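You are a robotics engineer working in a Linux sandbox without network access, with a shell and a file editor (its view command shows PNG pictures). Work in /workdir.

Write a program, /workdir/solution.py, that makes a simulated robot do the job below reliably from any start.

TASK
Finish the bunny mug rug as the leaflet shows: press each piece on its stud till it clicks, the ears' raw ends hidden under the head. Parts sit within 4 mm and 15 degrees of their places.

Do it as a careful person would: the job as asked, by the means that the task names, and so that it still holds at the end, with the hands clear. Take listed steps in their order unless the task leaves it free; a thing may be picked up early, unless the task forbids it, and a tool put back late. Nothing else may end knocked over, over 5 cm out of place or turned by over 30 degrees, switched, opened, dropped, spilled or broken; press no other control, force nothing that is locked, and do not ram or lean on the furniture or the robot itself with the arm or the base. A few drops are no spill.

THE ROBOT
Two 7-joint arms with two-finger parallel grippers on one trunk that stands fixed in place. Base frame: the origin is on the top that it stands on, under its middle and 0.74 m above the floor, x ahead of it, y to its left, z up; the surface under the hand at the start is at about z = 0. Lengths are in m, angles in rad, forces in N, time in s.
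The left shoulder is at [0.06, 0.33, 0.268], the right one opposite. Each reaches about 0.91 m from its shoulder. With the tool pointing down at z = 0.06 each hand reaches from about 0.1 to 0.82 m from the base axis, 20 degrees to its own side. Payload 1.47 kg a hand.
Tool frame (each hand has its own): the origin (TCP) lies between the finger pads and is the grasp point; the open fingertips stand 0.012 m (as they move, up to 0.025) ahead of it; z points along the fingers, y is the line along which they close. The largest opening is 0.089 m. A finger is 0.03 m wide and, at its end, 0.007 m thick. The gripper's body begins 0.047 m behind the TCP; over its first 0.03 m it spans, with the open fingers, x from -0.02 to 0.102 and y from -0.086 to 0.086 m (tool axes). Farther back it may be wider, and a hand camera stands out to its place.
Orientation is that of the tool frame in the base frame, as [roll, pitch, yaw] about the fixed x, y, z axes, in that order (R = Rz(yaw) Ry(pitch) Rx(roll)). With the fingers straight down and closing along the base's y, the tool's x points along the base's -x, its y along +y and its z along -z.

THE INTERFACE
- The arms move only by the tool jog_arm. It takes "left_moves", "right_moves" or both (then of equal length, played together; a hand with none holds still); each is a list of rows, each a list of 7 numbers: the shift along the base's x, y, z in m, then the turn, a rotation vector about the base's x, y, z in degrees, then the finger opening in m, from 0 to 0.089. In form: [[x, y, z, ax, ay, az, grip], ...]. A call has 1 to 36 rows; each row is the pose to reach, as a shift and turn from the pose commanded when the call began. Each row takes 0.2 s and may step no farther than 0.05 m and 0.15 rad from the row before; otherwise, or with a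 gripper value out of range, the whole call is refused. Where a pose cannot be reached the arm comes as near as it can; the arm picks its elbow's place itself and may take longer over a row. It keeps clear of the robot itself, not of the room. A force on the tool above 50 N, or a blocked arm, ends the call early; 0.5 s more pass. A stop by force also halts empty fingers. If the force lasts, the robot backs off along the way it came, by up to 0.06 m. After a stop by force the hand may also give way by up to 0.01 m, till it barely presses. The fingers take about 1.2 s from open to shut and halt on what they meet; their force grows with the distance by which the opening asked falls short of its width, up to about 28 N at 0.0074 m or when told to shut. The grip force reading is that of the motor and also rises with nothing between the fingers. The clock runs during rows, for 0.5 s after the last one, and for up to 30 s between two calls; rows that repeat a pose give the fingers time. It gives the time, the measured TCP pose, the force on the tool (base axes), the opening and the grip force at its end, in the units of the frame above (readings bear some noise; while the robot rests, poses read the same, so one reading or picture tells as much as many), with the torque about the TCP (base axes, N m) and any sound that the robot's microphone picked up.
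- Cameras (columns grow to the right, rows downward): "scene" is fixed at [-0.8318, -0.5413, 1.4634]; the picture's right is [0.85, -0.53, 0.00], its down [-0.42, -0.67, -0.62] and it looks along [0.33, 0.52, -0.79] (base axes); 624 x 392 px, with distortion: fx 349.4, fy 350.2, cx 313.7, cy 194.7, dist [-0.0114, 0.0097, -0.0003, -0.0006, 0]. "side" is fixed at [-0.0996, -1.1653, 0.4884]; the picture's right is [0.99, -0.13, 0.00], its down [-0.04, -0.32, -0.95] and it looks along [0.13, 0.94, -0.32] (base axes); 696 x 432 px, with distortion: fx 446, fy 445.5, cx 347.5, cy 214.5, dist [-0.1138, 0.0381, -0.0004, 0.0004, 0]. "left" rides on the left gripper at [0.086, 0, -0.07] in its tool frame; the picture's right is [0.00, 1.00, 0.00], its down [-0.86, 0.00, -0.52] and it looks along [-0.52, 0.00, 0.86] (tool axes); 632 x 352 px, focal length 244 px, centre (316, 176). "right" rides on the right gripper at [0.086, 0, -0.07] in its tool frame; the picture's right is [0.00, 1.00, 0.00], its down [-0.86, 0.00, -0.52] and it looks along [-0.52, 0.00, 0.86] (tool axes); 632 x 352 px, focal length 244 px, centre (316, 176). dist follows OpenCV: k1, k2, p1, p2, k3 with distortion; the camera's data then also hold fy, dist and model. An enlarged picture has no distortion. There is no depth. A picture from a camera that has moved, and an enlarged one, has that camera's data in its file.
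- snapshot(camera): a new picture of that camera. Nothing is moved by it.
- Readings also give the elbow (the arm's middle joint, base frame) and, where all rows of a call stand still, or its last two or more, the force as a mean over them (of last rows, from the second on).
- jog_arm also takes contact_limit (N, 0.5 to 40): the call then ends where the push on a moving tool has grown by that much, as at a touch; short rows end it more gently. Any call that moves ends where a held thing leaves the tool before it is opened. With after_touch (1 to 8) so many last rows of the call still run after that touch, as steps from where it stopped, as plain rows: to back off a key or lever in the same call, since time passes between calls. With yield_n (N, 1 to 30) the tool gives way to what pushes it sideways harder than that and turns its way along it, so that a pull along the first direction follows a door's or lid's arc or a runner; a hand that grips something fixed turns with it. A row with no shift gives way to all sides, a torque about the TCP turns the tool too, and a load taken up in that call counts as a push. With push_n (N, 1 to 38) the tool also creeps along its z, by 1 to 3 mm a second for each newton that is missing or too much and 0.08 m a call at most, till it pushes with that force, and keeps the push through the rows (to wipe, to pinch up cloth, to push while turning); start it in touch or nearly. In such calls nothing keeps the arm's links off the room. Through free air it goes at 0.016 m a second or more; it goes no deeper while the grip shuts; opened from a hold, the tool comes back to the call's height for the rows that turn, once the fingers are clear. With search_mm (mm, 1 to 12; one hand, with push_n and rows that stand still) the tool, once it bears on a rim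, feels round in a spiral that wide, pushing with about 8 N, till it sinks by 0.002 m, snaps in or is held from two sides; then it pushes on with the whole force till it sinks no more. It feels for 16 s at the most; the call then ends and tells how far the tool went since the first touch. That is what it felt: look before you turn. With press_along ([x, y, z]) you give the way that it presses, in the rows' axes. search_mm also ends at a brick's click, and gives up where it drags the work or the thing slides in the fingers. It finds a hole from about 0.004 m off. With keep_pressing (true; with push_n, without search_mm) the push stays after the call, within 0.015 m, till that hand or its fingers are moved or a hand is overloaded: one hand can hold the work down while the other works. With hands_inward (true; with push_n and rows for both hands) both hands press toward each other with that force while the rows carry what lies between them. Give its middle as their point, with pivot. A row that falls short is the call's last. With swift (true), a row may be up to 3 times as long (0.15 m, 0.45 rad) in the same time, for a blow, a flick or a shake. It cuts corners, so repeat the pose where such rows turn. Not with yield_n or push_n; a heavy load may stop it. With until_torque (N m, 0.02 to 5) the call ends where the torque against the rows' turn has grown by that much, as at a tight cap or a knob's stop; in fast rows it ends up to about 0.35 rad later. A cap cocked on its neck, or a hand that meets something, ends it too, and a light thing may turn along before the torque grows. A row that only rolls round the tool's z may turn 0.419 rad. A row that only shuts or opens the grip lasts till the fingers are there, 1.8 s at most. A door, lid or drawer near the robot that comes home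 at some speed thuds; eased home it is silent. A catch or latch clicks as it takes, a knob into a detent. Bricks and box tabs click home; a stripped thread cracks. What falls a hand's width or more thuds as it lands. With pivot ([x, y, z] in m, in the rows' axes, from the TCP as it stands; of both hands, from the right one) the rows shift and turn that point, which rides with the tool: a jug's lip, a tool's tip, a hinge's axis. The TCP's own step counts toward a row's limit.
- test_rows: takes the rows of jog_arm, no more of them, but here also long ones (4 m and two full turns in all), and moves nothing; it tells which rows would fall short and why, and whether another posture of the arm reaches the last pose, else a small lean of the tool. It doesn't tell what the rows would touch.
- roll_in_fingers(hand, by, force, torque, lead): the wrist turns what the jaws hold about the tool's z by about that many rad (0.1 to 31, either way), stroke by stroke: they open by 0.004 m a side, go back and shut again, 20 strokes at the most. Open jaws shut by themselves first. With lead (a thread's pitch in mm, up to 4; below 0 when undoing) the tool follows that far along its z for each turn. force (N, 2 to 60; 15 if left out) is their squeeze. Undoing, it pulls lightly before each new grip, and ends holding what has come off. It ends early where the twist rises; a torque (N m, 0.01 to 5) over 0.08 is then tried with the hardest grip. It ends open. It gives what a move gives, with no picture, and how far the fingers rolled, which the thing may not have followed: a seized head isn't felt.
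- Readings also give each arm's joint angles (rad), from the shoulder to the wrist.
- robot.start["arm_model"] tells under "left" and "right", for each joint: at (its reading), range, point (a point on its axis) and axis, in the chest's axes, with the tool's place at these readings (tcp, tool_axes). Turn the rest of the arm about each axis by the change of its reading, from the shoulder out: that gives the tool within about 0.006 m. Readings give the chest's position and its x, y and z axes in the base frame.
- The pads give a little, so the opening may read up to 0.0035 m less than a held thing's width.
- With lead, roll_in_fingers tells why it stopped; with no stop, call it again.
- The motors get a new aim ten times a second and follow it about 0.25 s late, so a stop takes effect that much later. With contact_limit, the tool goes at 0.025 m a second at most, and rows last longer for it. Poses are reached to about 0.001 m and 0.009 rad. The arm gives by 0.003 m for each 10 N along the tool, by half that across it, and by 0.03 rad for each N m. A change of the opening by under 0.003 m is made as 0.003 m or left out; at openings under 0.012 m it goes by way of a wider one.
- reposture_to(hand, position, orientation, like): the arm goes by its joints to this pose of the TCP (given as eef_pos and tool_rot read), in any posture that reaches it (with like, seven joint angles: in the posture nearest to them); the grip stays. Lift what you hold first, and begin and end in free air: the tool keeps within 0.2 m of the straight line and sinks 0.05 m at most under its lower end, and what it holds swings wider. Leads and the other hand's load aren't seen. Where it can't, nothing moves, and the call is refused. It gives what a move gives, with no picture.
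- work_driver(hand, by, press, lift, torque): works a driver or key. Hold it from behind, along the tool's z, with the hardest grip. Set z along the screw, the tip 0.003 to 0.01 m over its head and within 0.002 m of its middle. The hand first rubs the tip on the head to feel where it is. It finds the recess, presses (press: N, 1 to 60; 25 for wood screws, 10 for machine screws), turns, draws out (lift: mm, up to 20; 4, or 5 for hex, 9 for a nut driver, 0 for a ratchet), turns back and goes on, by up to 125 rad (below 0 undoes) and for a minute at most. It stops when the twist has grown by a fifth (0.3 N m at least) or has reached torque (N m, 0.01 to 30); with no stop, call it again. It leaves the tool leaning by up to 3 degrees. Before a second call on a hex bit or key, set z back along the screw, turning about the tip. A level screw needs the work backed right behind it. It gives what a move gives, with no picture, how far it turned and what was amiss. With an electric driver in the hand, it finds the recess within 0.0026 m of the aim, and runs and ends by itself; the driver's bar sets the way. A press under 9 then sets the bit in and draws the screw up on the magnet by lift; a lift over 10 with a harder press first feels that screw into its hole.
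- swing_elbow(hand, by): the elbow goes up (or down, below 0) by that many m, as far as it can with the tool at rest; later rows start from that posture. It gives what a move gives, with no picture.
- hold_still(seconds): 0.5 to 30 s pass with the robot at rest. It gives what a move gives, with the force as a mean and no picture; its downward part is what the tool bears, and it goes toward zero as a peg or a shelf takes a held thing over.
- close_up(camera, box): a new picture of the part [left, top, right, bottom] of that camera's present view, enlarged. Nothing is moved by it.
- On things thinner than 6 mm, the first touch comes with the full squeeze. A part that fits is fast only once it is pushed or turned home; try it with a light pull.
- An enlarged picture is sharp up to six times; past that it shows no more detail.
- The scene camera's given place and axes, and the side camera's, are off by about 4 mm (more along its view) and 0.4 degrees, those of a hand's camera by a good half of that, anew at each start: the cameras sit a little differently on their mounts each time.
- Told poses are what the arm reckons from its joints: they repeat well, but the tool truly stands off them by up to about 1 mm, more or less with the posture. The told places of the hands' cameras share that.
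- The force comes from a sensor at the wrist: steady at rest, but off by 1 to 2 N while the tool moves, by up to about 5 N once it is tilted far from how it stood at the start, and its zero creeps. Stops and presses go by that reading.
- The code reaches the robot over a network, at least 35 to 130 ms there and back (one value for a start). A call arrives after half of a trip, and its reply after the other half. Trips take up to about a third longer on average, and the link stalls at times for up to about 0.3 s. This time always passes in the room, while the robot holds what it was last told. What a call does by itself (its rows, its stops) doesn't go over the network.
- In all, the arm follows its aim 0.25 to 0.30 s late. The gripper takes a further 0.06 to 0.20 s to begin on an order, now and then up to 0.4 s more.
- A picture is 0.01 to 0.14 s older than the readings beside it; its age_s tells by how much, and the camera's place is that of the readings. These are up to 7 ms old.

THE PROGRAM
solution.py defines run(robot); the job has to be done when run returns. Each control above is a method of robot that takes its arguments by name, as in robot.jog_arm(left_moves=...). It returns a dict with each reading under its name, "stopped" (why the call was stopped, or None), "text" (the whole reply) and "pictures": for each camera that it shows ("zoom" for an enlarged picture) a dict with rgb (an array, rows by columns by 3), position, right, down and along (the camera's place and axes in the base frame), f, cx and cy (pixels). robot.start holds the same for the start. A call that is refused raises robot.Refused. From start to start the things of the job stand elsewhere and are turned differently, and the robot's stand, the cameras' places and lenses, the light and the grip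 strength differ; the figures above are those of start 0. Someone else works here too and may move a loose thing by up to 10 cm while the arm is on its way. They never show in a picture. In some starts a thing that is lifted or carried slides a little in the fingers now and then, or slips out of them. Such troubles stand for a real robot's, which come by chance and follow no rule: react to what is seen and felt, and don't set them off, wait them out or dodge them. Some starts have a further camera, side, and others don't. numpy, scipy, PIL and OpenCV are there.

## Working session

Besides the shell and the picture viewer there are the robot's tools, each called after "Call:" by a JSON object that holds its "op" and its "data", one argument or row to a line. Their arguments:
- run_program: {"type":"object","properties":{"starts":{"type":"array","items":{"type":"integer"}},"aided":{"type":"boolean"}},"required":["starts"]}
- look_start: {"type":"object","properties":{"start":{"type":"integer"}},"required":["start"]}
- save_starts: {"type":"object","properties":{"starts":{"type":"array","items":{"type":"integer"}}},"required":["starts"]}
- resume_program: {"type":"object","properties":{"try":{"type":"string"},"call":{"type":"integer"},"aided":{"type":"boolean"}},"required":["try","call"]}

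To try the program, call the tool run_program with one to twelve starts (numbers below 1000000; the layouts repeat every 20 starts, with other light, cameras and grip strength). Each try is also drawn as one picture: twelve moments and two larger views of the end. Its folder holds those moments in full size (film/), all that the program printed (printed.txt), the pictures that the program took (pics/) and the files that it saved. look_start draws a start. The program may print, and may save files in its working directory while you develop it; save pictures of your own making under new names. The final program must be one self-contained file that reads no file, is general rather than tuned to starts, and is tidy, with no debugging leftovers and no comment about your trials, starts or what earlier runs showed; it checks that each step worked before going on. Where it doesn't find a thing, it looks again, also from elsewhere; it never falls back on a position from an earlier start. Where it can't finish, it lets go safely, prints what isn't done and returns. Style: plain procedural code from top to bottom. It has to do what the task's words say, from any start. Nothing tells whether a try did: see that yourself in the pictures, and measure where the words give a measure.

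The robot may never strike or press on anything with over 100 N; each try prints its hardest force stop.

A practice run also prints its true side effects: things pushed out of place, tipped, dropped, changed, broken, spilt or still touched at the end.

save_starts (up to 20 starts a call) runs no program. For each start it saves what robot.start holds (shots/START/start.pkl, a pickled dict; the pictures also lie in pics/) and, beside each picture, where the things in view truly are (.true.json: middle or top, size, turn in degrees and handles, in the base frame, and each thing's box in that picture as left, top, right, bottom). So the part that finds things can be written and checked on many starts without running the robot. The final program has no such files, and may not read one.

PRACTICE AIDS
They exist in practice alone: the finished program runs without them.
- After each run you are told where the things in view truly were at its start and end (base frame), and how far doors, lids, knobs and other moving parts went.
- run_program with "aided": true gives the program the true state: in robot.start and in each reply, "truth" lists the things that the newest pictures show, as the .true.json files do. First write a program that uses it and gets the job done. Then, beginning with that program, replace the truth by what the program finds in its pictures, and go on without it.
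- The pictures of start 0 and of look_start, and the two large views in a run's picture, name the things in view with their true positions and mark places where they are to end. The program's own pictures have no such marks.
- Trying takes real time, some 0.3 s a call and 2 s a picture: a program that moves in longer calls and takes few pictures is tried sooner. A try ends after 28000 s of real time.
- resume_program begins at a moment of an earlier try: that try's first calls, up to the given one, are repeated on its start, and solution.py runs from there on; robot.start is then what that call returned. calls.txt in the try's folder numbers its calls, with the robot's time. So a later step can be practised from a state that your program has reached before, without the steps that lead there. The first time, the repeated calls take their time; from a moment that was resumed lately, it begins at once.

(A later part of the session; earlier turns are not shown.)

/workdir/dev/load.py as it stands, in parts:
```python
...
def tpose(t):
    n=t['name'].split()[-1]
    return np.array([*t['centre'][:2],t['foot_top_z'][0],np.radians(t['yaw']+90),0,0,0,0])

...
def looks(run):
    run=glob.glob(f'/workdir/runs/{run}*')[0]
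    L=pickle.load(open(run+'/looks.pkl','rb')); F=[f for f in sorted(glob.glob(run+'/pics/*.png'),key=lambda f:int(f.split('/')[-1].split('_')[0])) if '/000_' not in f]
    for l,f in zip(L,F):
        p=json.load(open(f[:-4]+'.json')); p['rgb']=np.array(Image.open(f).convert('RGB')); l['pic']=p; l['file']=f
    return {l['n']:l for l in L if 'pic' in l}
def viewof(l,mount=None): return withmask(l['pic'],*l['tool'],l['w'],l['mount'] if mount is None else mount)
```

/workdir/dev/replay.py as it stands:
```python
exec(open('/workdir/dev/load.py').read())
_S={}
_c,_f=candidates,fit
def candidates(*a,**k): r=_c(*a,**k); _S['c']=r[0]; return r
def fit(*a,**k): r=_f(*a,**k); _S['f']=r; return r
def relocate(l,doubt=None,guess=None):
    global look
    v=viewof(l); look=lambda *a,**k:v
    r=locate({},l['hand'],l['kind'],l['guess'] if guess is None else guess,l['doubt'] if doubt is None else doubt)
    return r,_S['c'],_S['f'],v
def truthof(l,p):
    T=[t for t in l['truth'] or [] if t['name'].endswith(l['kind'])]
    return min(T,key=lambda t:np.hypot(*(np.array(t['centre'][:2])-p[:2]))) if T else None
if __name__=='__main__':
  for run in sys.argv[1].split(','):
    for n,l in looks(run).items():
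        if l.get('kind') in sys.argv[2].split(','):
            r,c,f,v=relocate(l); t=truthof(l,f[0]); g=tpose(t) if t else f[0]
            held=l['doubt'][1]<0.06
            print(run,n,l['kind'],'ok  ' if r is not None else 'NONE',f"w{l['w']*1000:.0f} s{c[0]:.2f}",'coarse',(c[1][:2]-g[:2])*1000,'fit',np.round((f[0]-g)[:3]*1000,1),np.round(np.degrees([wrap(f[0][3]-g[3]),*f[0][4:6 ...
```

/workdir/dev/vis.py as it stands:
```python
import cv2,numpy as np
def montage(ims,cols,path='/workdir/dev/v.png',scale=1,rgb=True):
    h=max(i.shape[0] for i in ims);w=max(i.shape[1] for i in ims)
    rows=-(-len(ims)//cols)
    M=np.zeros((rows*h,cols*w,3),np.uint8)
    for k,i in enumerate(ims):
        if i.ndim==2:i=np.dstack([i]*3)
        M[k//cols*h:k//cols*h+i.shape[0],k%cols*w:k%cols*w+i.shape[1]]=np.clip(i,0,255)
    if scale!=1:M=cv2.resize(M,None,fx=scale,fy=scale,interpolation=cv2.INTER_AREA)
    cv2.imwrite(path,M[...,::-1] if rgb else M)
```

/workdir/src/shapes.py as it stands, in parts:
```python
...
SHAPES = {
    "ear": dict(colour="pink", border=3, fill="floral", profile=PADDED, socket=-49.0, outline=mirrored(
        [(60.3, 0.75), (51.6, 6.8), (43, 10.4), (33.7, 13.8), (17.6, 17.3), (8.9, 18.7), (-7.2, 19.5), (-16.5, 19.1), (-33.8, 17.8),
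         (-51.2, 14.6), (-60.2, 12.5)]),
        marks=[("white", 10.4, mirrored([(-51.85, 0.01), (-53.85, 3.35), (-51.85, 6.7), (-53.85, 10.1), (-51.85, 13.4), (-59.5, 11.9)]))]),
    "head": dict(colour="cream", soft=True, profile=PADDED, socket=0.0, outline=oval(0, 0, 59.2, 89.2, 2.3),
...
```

View /workdir/dev/v.png

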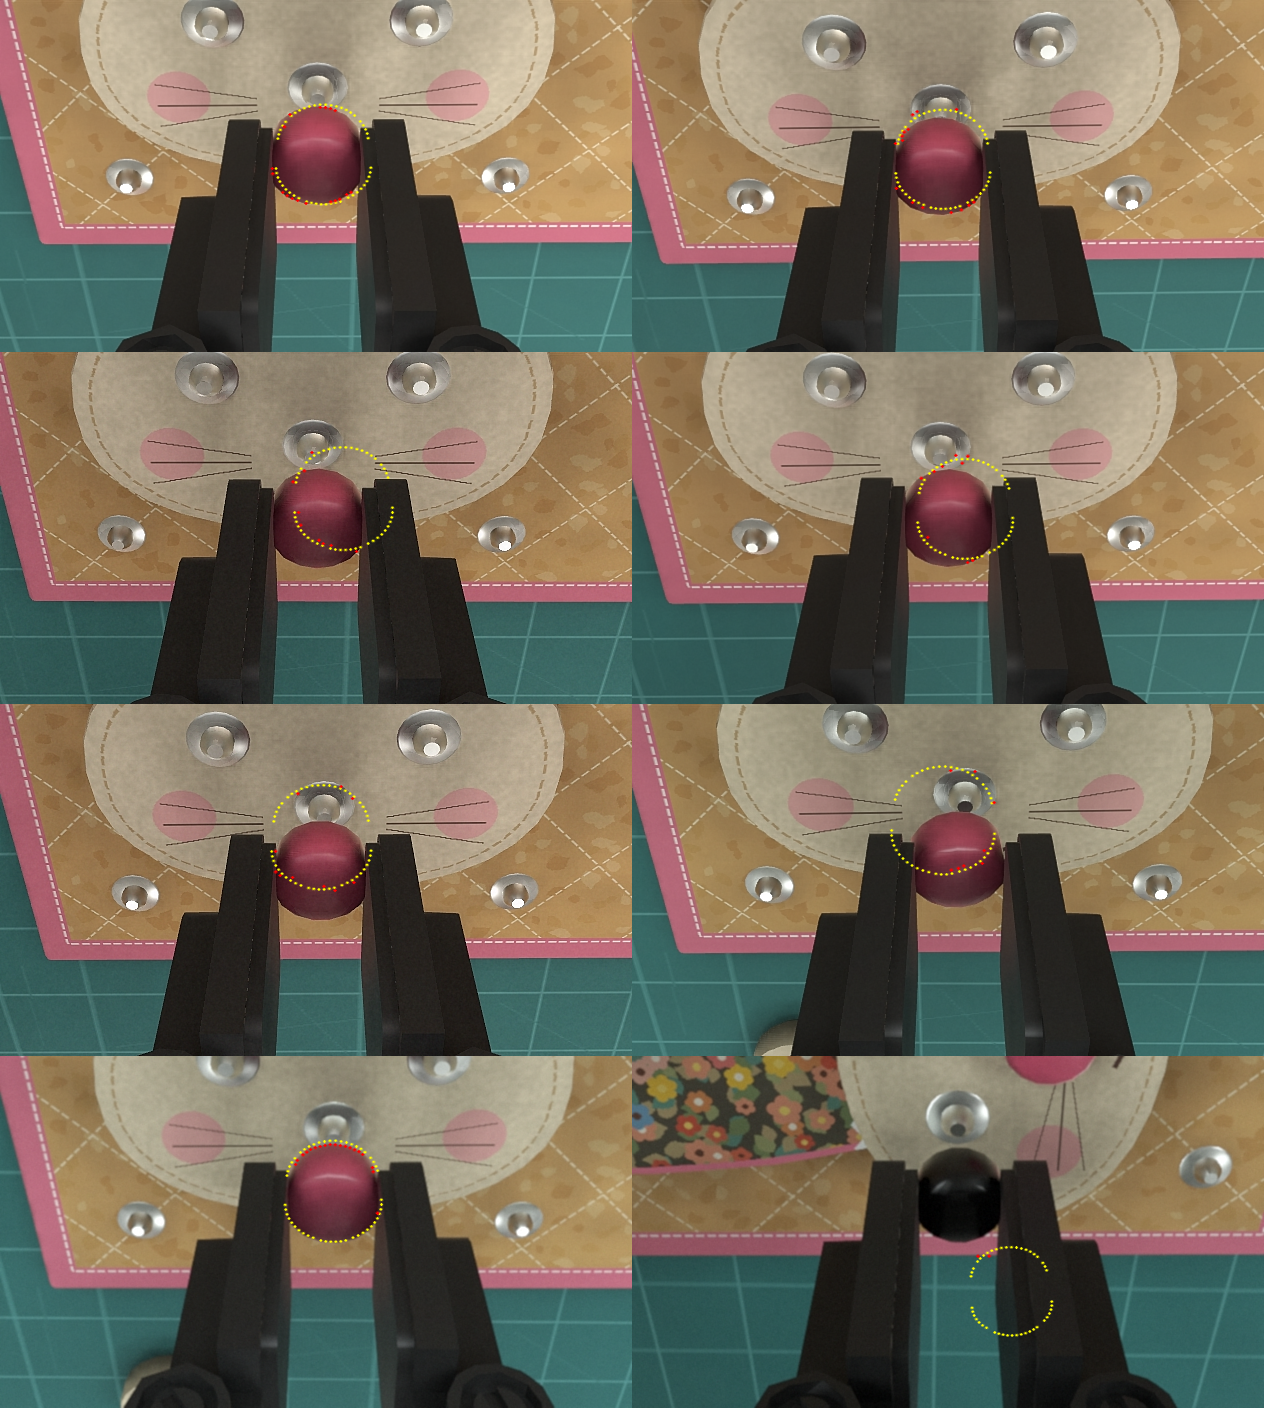

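```bash
cd /workdir && grep -v "  seat" runs/019_start0/log.txt | cut -c1-190 | sed 's/  */ /g' | awk '$1>=395' | head -n 80; cat dev/refine.py
```

```text
395 locate eye [ 1.9 0.3 0.1 0. -0.5 0.2 0. 0. ] @ [227.9 -81.1 3. 0. ] s0.81 m [97] T(231,-82,z3,y122,t0)
395 grasp left fits r0.442 wrist68 lean-0.00 W13.4
397 lower left [0.2 0.4 0.3] F[ 0.1 -0.2 0.4] w23.3 g0.0
400 pick True F[ 0. -0.3 0. ] w13.7 g24.2
404 locate head [-0.4 -2.2 1.3 0.5 0.2 0. 0. 0. ] @ [357. 35.7 19.4 0.8] s0.54 m [ 90 100 100 72 96 16] T(358,32,z21,y2,t0)
405 locate eye None @ [364.8 54.8 47.4 1. ] s0.35 m [7] T(365,53,z47,y34,t1)
406 locate eye None @ [364.8 54.8 47.4 1. ] s0.35 m [13] T(365,53,z47,y34,t1)
411 lower left [0. 0.1 2.2] F[ 0.1 -0.1 0.7] w13.7 g24.5
413 put down [363.1 144.7 3. 1. ]
413 -> None False t 761.1
442 SURVEY True rug [385.6 -28.6 3. 1.2] mat [ 198. -409.] [565.5 348.5] eye(501,-266) eye(362,143) carrot(453,-412) bow(304,221) paw(243,-225) paw(236,79)
442 STEP left eye
446 locate eye [1.7 0.4 0.2 0. 0.6 0.4 0. 0. ] @ [361.5 143. 3. 0. ] s0.83 m [86] T(363,143,z3,y34,t0)
446 grasp right fits r0.568 wrist32 lean-0.00 W13.4
448 lower left [ 0.2 0.3 -0.4] F[-0.3 0.5 -0.6] w22.9 g0.1
451 pick False F[-0.4 0.2 -0.9] w3.7 g0.1
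451 -> None False t 839.3
478 SURVEY True rug [386.5 -28.5 3. 0.7] mat [ 198. -409.] [565.5 348.5] eye(501,-268) eye(459,130) carrot(454,-410) bow(304,223) paw(244,-226) paw(236,79)
478 STEP left eye
482 locate eye [ 1.6 -0. 0.1 0. -0.1 -0.6 0. 0. ] @ [459. 129.5 3. 0. ] s0.84 m [95] T(462,129,z3,y16,t0)
482 grasp left fits r0.445 wrist-64 lean-0.00 W13.4
484 lower left [-0.4 -0.1 -0.3] F[ 0. -0.3 0.4] w23.7 g0.0
487 pick True F[ 0. -0.3 -0.2] w14.1 g27.1
490 locate head [-1.1 -0. 1.4 0.7 0.2 0. 0. 0. ] @ [358. 33. 19.4 0.7] s0.53 m [ 88 100 100 76 100 12] T(358,32,z21,y2,t0)
491 locate eye None @ [365.9 52.3 47.6 0.6] s0.35 m [0] T(365,51,z48,y16,t1)
492 locate eye None @ [365.9 52.3 47.6 0.6] s0.35 m [0] T(365,51,z48,y16,t1)
496 lower left [-0.4 -0.4 1.7] F[ 0.1 -0.1 0.5] w14.1 g26.5
498 put down [362.6 145.6 3. 0.4]
498 -> None False t 929.4
525 SURVEY True rug [385.8 -28.5 3. 1.2] mat [ 198. -410.5] [565.5 347. ] eye(501,-268) eye(356,144) carrot(454,-412) bow(304,221) paw(243,-226) paw(236,79)
525 STEP left eye
530 locate eye [ 1.7 0.2 0.2 0. -0.2 0.4 0. 0. ] @ [355.5 144.5 3. 0. ] s0.84 m [88] T(357,145,z3,y15,t0)
530 grasp right fits r0.567 wrist2 lean-0.00 W13.4
532 lower left [ 0.8 -0.3 -0.4] F[-0.2 0.4 -1. ] w23.3 g0.1
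535 pick True F[-0.4 0.4 -1. ] w14.1 g23.8
539 locate head [0.9 0.8 0.7 0.1 0.3 0.6 0. 0. ] @ [356.7 32.8 19.4 1.2] s0.34 m [100 0 100 92 56 0] T(358,32,z21,y2,t0)
540 locate eye None @ [364.2 50.9 47.5 1.3] s0.32 m [12] T(365,51,z48,y46,t0)
541 locate eye None @ [364.2 50.9 47.5 1.3] s0.33 m [12] T(365,51,z48,y46,t0)
545 lower left [-0.4 -0.3 4.6] F[-0.5 0.5 -0.2] w14.4 g23.9
547 put down [362.6 144.1 3. 1.3]
547 -> None False t 1021.1
exec(open('/workdir/dev/sets.py').read())
from scipy.spatial import cKDTree
for f in ('015_start0','016_start0','017_start0'):
    for d in pickle.load(open(f'runs/{f}/data.pkl','rb')):
        w=d['tag'].split()
        if w[0] in('pre','at') and not (f=='016_start0'):
            v=remounted(prepared(d['pic']),d['mount']); T=[t for t in d['truth'] if t['name'].endswith(w[1])]
            items.append((w[1],d['pic'],v,min(T,key=lambda t:np.linalg.norm(t['centre']-d['tool'][0]))))
def prof(x): return [(0,x[0]),(x[1],0),(x[3]-x[1],0),(x[3],x[2])]
B={}
B['ear']=([.7,2,.7,10.4, 60.3,-60,0.7,6.8,10.6,13.8,17.3,18.7,19.5,19.2,17.8,14.5,12.4, -52,-54,6.6],lambda x:dict(profile=prof(x),outline=mirrored(zip_([x[4],51.6,43,33.7,17.6,8.9,-7.2,-16.5,-33.8,-51.2,x[5]],x[6:17])),
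   marks=[('pale',x[3],mirrored([(x[17],.01),(x[18],x[19]/2),(x[17],x[19]),(x[18],1.5*x[19]),(x[17],2*x[19]),(x[5]+x[2],x[16]-x[2])]))]))
B['head']=([.7,2,.7,10.4, 60,90,2.3,-9.2,26.8,12,7.7,19,-7.2,11.3,0.5],lambda x:dict(profile=prof(x),outline=oval(0,0,x[4],x[5],x[6]),marks=[('pink',x[3],oval(x[7],s*x[8],x[9])) for s in(-1,1)]+[('steel',x[3]+x[14],oval(a,b,x[13])) for a,b in((x[10],x[11]),(x[10],-x[11]),(x[12],0))]))
B['paw']=([.7,2,.7,10.4, 34,30,2.15,-4,12,8.9,5.1,8,5.7],lambda x:dict(profile=prof(x),outline=oval(0,0,x[4],x[5],x[6]),marks=[('pink',x[3],oval(x[7],0,x[8]))]+[('pink',x[3],oval(a,b,x[12])) for a,b in((x[9],0),(x[10],x[11]),(x[10],-x[11]))]))
B['carrot']=([.7,2,.7,10.4, 36.3,-36,1.9,6.8,11.4,12.3,11.4,9.1,4.9,1.2,17.9,21.6,3.95],lambda x:dict(profile=prof(x),outline=mirrored(zip_([x[4],34,26.7,17,5.2,-10.2,-26.8,x[5]],x[6:14])),
   marks=[('green',x[3],mirrored([(x[4]-x[2],x[6]),(34-.75*x[2],x[7]-.7*x[2]),(26.7,x[8]-x[2]),(x[15]-.6,2.82*x[16]),(x[14],2*x[16]),(x[15],x[16]),(x[14],.01)]))]))
def bow(x):
    h=[(x[4],.01),(x[5],10.5),(x[6],16.5),(x[7],19.8),(8.1,x[8]),(5,x[9])]
    return dict(profile=prof(x),outline=mirrored(h+[(-a,b) for a,b in h[::-1]]),marks=[('navy',x[3],oval(0,0,x[10],x[11],8))])
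B['bow']=([.7,2,.7,10.4, 7.9,10.6,11.5,10.9,22.7,23.7,15,10],bow)
for n,r in(('eye',14),('nose',16)): B[n]=([.3,7.5,1.0,9,3,10.2,r],lambda x:dict(profile=[(0,x[0]),(1,0),(x[1],0),(x[3],x[2]),(x[5],x[4])],outline=oval(0,0,x[6]),marks=[]))
zip_=lambda a,b:list(zip(a,b))
def refine(n,data,rounds=2):
    x0=np.array(B[n][0],float);x=x0.copy();make=B[n][1];rnd=n in('eye','nose')
    poses=[g.copy() for v,g,dbt in data]
    for it in range(rounds):
        S=make(x);T=[]
        for i,(v,g,dbt) in enumerate(data):
            poses[i],q,_=fit([v],S,poses[i] if it else g,dbt); T.append(trace(v,S,poses[i],1.0))
        def one(S,i,p):
            v=data[i][0];t=T[i];P,N,R=edges(S,p,v['eye']); uv=project(v,placed(p,P)); out=np.zeros(len(t['rims']))
            for k in np.unique(t['rims']):
                m=t['rims']==k; j=cKDTree(P[R==k][:,:2]).query(t['points'][m][:,:2])[1]
                out[m]=((t['pixels'][m]-uv[R==k][j])*t['across'][m]).sum(1)
            return out*t['weight']
        N=len(x)
        def f(y):
            S=make(y[:N]);out=[(y[:N]-x0)*0.4]
            for i,(v,g,dbt) in enumerate(data):
                u=y[N+8*i:N+8*i+8]; p=poses[i]+u*dbt
                out+= [one(S,i,p),(p-g)/np.where(dbt>0,dbt,1)*0.3,u*1e-3]
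            return np.concatenate(out)
        from scipy.sparse import lil_matrix
        y0=np.append(x,np.zeros(8*len(data)));sp=lil_matrix((len(f(y0)),len(y0)));sp[:,:N]=1;r=N
        for i,t in enumerate(T): m=len(t['rims'])+16;sp[r:r+m,N+8*i:N+8*i+8]=1;r+=m
        o=least_squares(f,y0,loss='cauchy',f_scale=0.15,jac_sparsity=sp,max_nfev=15,diff_step=None);x=o.x[:N]
        poses=[p+o.x[N+8*i:N+8*i+8]*data[i][2] for i,p in enumerate(poses)]
    print(n,len(data),x,'res',np.median(abs(o.fun)).round(3),'dz',np.array([(p-d[1])[2]*1000 for p,d in zip(poses,data)]))
    return x
if __name__=='__main__':
  for n in B:
    data=[(v,tpose(t),np.array([.003,.003,.0007+t['tilt']/3000,.05*(n not in('eye','nose')),*[0.003+t['tilt']/60]*2,0,0])) for k,pic,v,t in items if k==n]
    refine(n,data)
```

```bash
cd /workdir && grep -v "  seat" runs/019_start0/log.txt | cut -c1-230 | sed 's/  */ /g' | awk '$1>=95 && $1<=235' | head -n 60; sed -n '100,108p' runs/019_start0/calls.txt | cut -c1-300; grep -h "cal " runs/01[89]*/log.txt
```

```text
 98 cal right True [387.2 -29.8 3.5 -0.6] [-1.1 -2.5 -0.6 -0.1 -1.6 8.8] [87 85]
102 locate ear [ 0.8 0.6 1.4 -0.2 -0.6 0.1 0. 0. ] @ [ 250.5 -361. 3. 315. ] s0.69 m [95 83] T(250,-360,z3,y-45,t0)
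102 grasp right fits r0.199 wrist-35 lean-0.00 W39.0
105 lower left [ 0.5 -0.2 31.1] F[-0.1 0.1 0.1] w48.8 g0.1
107 pick False F[0. 0.1 0. ] w48.8 g0.0
107 -> None False t 230.1
135 SURVEY True rug [386.2 -29.1 3. 0.1] mat [ 198. -409.] [565.5 348.5] carrot(453,-410) nose(514,-372) head(204,172) bow(304,223) eye(201,-84) eye(502,-268) ear(249,-358) paw(243,-226) paw(236,79)
135 STEP right ear
143 locate ear [ 2.2 -2.5 1.1 -0.2 -0.8 0. 0. 0. ] @ [ 249. -358. 3. 315.] s0.69 m [94 84] T(250,-360,z3,y-45,t0)
143 grasp right SHIFT r0.189 wrist-37 lean-0.26 W39.0
145 lower left [-0.5 0.2 0.4] F[-0.1 -0.1 0.1] w48.8 g0.0
148 pick True F[-0.2 -0.2 -0.4] w38.9 g24.5
149 locate ear [ 0.4 1.4 -0.3 -0.1 -0.1 0. 0. 0. ] @ [ 251.1 -360.4 45. -45.3] s0.57 m [65 27] T(250,-360,z45,y-45,t1)
153 lower left [ 0.4 -0.3 2.6] F[-0.8 0.2 0.3] w38.9 g24.0
155 put down [ 258.4 -364.4 3. -75.6]
155 -> None False t 335.6
155 STEP right ear
158 locate ear [-0.2 -0.6 2.3 0.2 -1.3 -0.4 0. 0. ] @ [ 258.4 -364.4 3. -75.6] s0.68 m [99 67] T(258,-364,z3,y-75,t0)
158 grasp right fits r0.204 wrist-64 lean-0.00 W39.0
160 lower left [-0.3 0. 0.1] F[-0.1 0. 0. ] w48.8 g0.0
163 pick True F[-0.4 0.4 -0.3] w38.9 g24.7
168 locate ear [-6.1 0.8 -0.4 -0.7 0.9 -0.1 0. 0. ] @ [439.4 12.1 46. 0.2] s0.49 m [77 57] T(433,12,z46,y0,t0)
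171 locate ear [ 0.6 0. -0.1 -0.1 -0.4 0.1 0. 0. ] @ [440.2 11.1 22.6 -0.5] s0.49 m [87 83] T(440,10,z23,y0,t0)
174 lower left [0.1 0.4 1. ] F[-0.6 0.5 2.1] w38.5 g23.4
179 locate ear [-1.5 0.9 -0.1 -1.9 1.3 -0.3 0. 0. ] @ [440.2 11.7 10.6 -0.6] s0.55 m [92 81] T(438,12,z10,y-2,t1)
183 lower left [0.6 0.4 3.4] F[-0.8 0. 0.5] w0.0 g21.8
188 ! None ['heard: snap']
189 press [4, 11, 15, 17, 22, 0]
189 press_home True
189 -> None True t 382.0
189 STEP head
195 TRAVEL FAILED right [204. 171.5 93. ] [-103.5 -0. ] [-120.7 45.6 0.2 -0.3 -0.3 22.1] [3.06, -1.279, -1.581, 1.887, -1.293, 1.466, 0.84]
201 TRAVEL FAILED right [204. 171.5 93. ] [-118.5 -0. ] [-119.8 44.3 0.2 -0.3 -0.2 7.1] [3.065, -1.25, -1.599, 1.887, -1.271, 1.442, 0.836]
210 locate head [-0.3 -1.3 0.4 2.3 0.9 0.3 0. 0. ] @ [204. 171.5 3. 166.5] s0.76 m [ 97 100 96 96 92 92] T(205,170,z3,y169,t0)
210 grasp left SHIFT r0.215 wrist-53 lean-0.00 W59.2
212 lower left [ 0.5 -0.3 -0.5] F[-0.4 0.1 0.1] w68.8 g0.1
215 pick True F[-0.3 -0.1 -0.3] w50.7 g5.0
216 locate head [-0.5 0.2 -0. -0.1 1.5 0.3 -1.5 0. ] @ [202.8 170. 50.2 168.9] s0.57 m [87 40 85 96 84 80] T(203,170,z49,y169,t2)
221 lower left [-0.1 0.1 2.4] F[-0.2 -0.2 0.5] w50.7 g4.4
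223 put down [227.9 176.2 3. 168.8]
223 -> None False t 438.6
223 STEP head
227 locate head [-0.9 -0.4 1.6 0.1 -0. 0.9 0. 0. ] @ [227.9 176.2 3. 168.8] s0.81 m [ 96 100 100 92 80 80] T(228,176,z3,y169,t0)
227 grasp left fits r0.227 wrist-58 lean-0.00 W59.2
229 lower left [ 0.9 -0.7 -0.5] F[-0.2 0.5 0.1] w69.6 g0.0
232 pick False F[-0.1 0.1 0. ] w50.3 g4.7
232 -> None False t 452.2
100 223.1 s swing_elbow
101 224.5 s jog_arm
102 224.6 s close_up
103 226.4 s jog_arm
104 227.4 s jog_arm
105 228.2 s jog_arm
106 229.1 s jog_arm
107 230.1 s jog_arm
108 233.7 s jog_arm
 48 cal left True [385.7 -29.5   3.6   0.3] [-2.3  1.2 -2.3 -0.9  2.7 -4. ] [79 66]
130 cal right True [387.  -29.4   3.5  -0. ] [-1.5 -2.8 -0.5 -0.9  2.1 -0. ] [94 88]
 49 cal left True [385.6 -29.4   3.4  -0. ] [-1.9  1.  -2.2 -0.7 -0.3  1.6] [80 71]
 98 cal right True [387.2 -29.8   3.5  -0.6] [-1.1 -2.5 -0.6 -0.1 -1.6  8.8] [87 85]
 49 cal left True [388.2  19.8   3.8  -0.2] [-0.1 -1.1 -4.   1.3  1.3  3.8] [95 84]
260 cal right True [386.3  17.    2.9  -0.2] [-0.2 -1.9 -2.7  6.   1.   1. ] [90 82]
```

```bash
cd /workdir && python3 - <<'E'
exec(open('/workdir/dev/load.py').read())
L=looks('019_start19')
print(L[54]['truth'][:3])
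print([ (n,l.get('kind')) for n,l in L.items()][:40])
E
```

```text
[{'name': 'padded floral ear', 'centre': [0.378, 0.35, 0.008], 'size': [0.039, 0.122, 0.01], 'yaw': 12.0, 'tilt': 0, 'foot_top_z': [0.003, 0.013]}, {'name': 'padded floral ear', 'centre': [0.206, -0.068, 0.008], 'size': [0.039, 0.122, 0.01], 'yaw': 31.0, 'tilt': 0, 'foot_top_z': [0.003, 0.013]}, {'name': 'felt paw', 'centre': [0.496, 0.3, 0.008], 'size': [0.03, 0.034, 0.01], 'yaw': -140.0, 'tilt': 0, 'foot_top_z': [0.003, 0.014]}]
[(7, None), (11, None), (15, None), (23, None), (27, None), (31, None), (38, None), (41, None), (44, None), (49, None), (54, 'ear'), (63, None), (66, None), (69, None), (78, None), (82, None), (85, None), (94, 'ear'), (103, None), (104, 'ear'), (106, None), (107, 'ear'), (114, None), (115, 'ear'), (128, 'ear'), (137, None), (138, 'ear'), (140, None), (141, 'ear'), (149, None), (150, 'ear'), (163, 'head'), (172, None), (173, 'head'), (175, None), (176, 'head'), (183, None), (184, 'head'), (196, 'nose'), (205, 'head')]
```

```bash
cd /workdir && cat > dev/t21.py <<'E'
exec(open('/workdir/dev/replay.py').read().split("if __name__")[0])
from collections import defaultdict
R=defaultdict(list)
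for run in ('018_start0','019_start0','019_start19'):
    L=looks(run); mounts={}
    for n,l in L.items():
        if l['mount'].any(): mounts[l['hand']]=l['mount']
    for n,l in L.items():
        if l['hand'] not in mounts or not l['truth']: continue
        v=viewof(l,mounts[l['hand']])
        kind=l.get('kind')
        if kind is None:
            kind='rug'; l['kind']='rug'; t=truthof(l,np.zeros(2))
            if t is None or v['eye'][2]>0.25: continue
            g=tpose(t)
        else:
            if l['found'] is None: continue
            t=truthof(l,l['found']); g=tpose(t); g[3]=l['found'][3]; g[:2]=l['found'][:2]
            if kind=='head' and l['doubt'][-1]>0: continue
        p,m,_=fit([v],SHAPES[kind],g,np.array([.004,.004,.004,.03*(kind not in('eye','nose')),.01,.01,0,0]),(4,2,1.2,.8,.6))
        tp=tpose(t); d=tp[:3]+[0,0,.008]-v['eye']; D=np.linalg.norm(d)
        e=(p-tp)[:3]*1000
        R[run,l['hand'],kind,int(D*1000/30)*30].append([D*1000,e[2],e@d/D,*e[:2],m[0]*100])
for k in sorted(R): print(k,len(R[k]),np.mean(R[k],0).round(1))
E
python3 dev/t21.py
```

```text
('018_start0', 'left', 'ear', 90) 2 [103.3  -0.2   0.   -0.4   0.5  95.5]
('018_start0', 'left', 'ear', 150) 3 [159.8   3.4  -3.6  -1.3   0.8  92.2]
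('018_start0', 'left', 'ear', 180) 1 [181.6   3.6  -2.2  -1.3   0.2  68.5]
('018_start0', 'left', 'rug', 120) 1 [142.3   0.4  -0.8  -0.3   0.9  89.2]
('018_start0', 'left', 'rug', 150) 2 [161.3   0.4  -0.7  -0.4   0.6  91. ]
('018_start0', 'left', 'rug', 180) 4 [199.7   0.7  -0.6  -1.3   0.5  92.4]
('018_start0', 'right', 'ear', 90) 1 [119.1  -1.3   1.    0.7   1.3  73.5]
('018_start0', 'right', 'ear', 120) 1 [124.3   0.2  -0.8   1.1   0.1  97.5]
('018_start0', 'right', 'ear', 150) 5 [164.5   2.9  -2.9  -0.1   0.4  91.4]
('018_start0', 'right', 'ear', 180) 1 [182.1   3.4  -3.    0.5   1.   84.1]
('018_start0', 'right', 'rug', 150) 1 [156.7   0.4  -0.6   0.6   0.4  97.7]
('018_start0', 'right', 'rug', 180) 4 [196.6   0.5  -0.5   0.1   0.7  95.9]
('019_start0', 'left', 'ear', 120) 2 [124.4  -0.4  -0.9  -1.9   0.8  94. ]
('019_start0', 'left', 'ear', 150) 2 [169.1   1.8  -2.1  -1.5   0.7  95.7]
('019_start0', 'left', 'eye', 120) 1 [122.7  -0.8   2.6  -3.2   3.8  60. ]
('019_start0', 'left', 'eye', 150) 3 [175.4   0.4  -0.   -1.3   0.7  97. ]
('019_start0', 'left', 'head', 120) 4 [134.2  -0.4   0.9  -1.2   1.1  86.9]
('019_start0', 'left', 'head', 150) 4 [173.7   1.   -1.3  -1.4   0.5  96.5]
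('019_start0', 'left', 'nose', 90) 2 [119.7  -2.7   4.2  -3.4   1.1  90.6]
('019_start0', 'left', 'nose', 150) 1 [175.1  -0.1   0.6  -1.3   1.2  94. ]
('019_start0', 'left', 'rug', 120) 3 [137.4   0.2  -0.6  -1.7   1.1  76.6]
('019_start0', 'left', 'rug', 150) 3 [164.9   0.4  -1.   -1.2   0.9  89.2]
('019_start0', 'left', 'rug', 180) 4 [199.5   0.5  -0.5  -1.3   0.6  95.4]
('019_start0', 'right', 'ear', 90) 1 [118.7  -1.4   0.9   1.    1.3  74.6]
('019_start0', 'right', 'ear', 120) 2 [135.1  -0.8   0.3   0.3   1.   85.8]
('019_start0', 'right', 'ear', 150) 4 [168.5   1.4  -1.7   0.9  -0.4  95.7]
('019_start0', 'right', 'eye', 150) 2 [176.8   0.5  -0.6   0.3   0.2  87.8]
('019_start0', 'right', 'head', 120) 1 [136.1  -0.3   0.    0.4   0.6  87.7]
('019_start0', 'right', 'head', 150) 1 [162.6  -0.9  -0.6  -0.3   1.7 100. ]
('019_start0', 'right', 'nose', 150) 1 [173.1   0.2   0.3   0.2   0.9  90. ]
('019_start0', 'right', 'rug', 180) 7 [198.5   0.6  -0.5   0.    0.6  96.2]
('019_start19', 'left', 'ear', 120) 4 [130.8  -0.2  -0.4   0.8  -0.3  87.1]
('019_start19', 'left', 'ear', 150) 4 [172.9   1.5  -2.1   1.2  -0.1  96.2]
('019_start19', 'left', 'ear', 180) 1 [180.3   2.3  -2.6   0.2   1.2  99.6]
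('019_start19', 'left', 'head', 120) 4 [140.9  -0.2  -0.4   1.    0.3  86.6]
('019_start19', 'left', 'head', 150) 2 [172.5   0.8  -1.4   1.4  -1.2  99.4]
('019_start19', 'left', 'nose', 120) 1 [124.2  -1.8   1.6  -0.4  -0.4  93. ]
('019_start19', 'left', 'nose', 150) 3 [178.4   0.6  -0.6   1.3  -0.1  94.7]
('019_start19', 'left', 'rug', 120) 4 [135.1   0.5  -0.3   0.7  -0.5  81.1]
('019_start19', 'left', 'rug', 150) 2 [159.4   0.5  -0.4   1.   -0.   89.7]
('019_start19', 'left', 'rug', 180) 5 [201.9   0.8  -0.8   1.1  -0.1  99.6]
('019_start19', 'left', 'rug', 210) 2 [221.2   0.7  -1.1   0.7   0.4  94.7]
('019_start19', 'right', 'head', 120) 2 [139.   -1.    1.3  -0.9  -1.1  89.2]
('019_start19', 'right', 'nose', 120) 1 [122.    0.1  -4.4   6.4   0.7  50. ]
('019_start19', 'right', 'nose', 150) 2 [175.9  -0.    0.5  -0.4  -1.4  95. ]
('019_start19', 'right', 'rug', 180) 4 [198.9  -0.1   0.1  -1.6  -1.   94.8]
```

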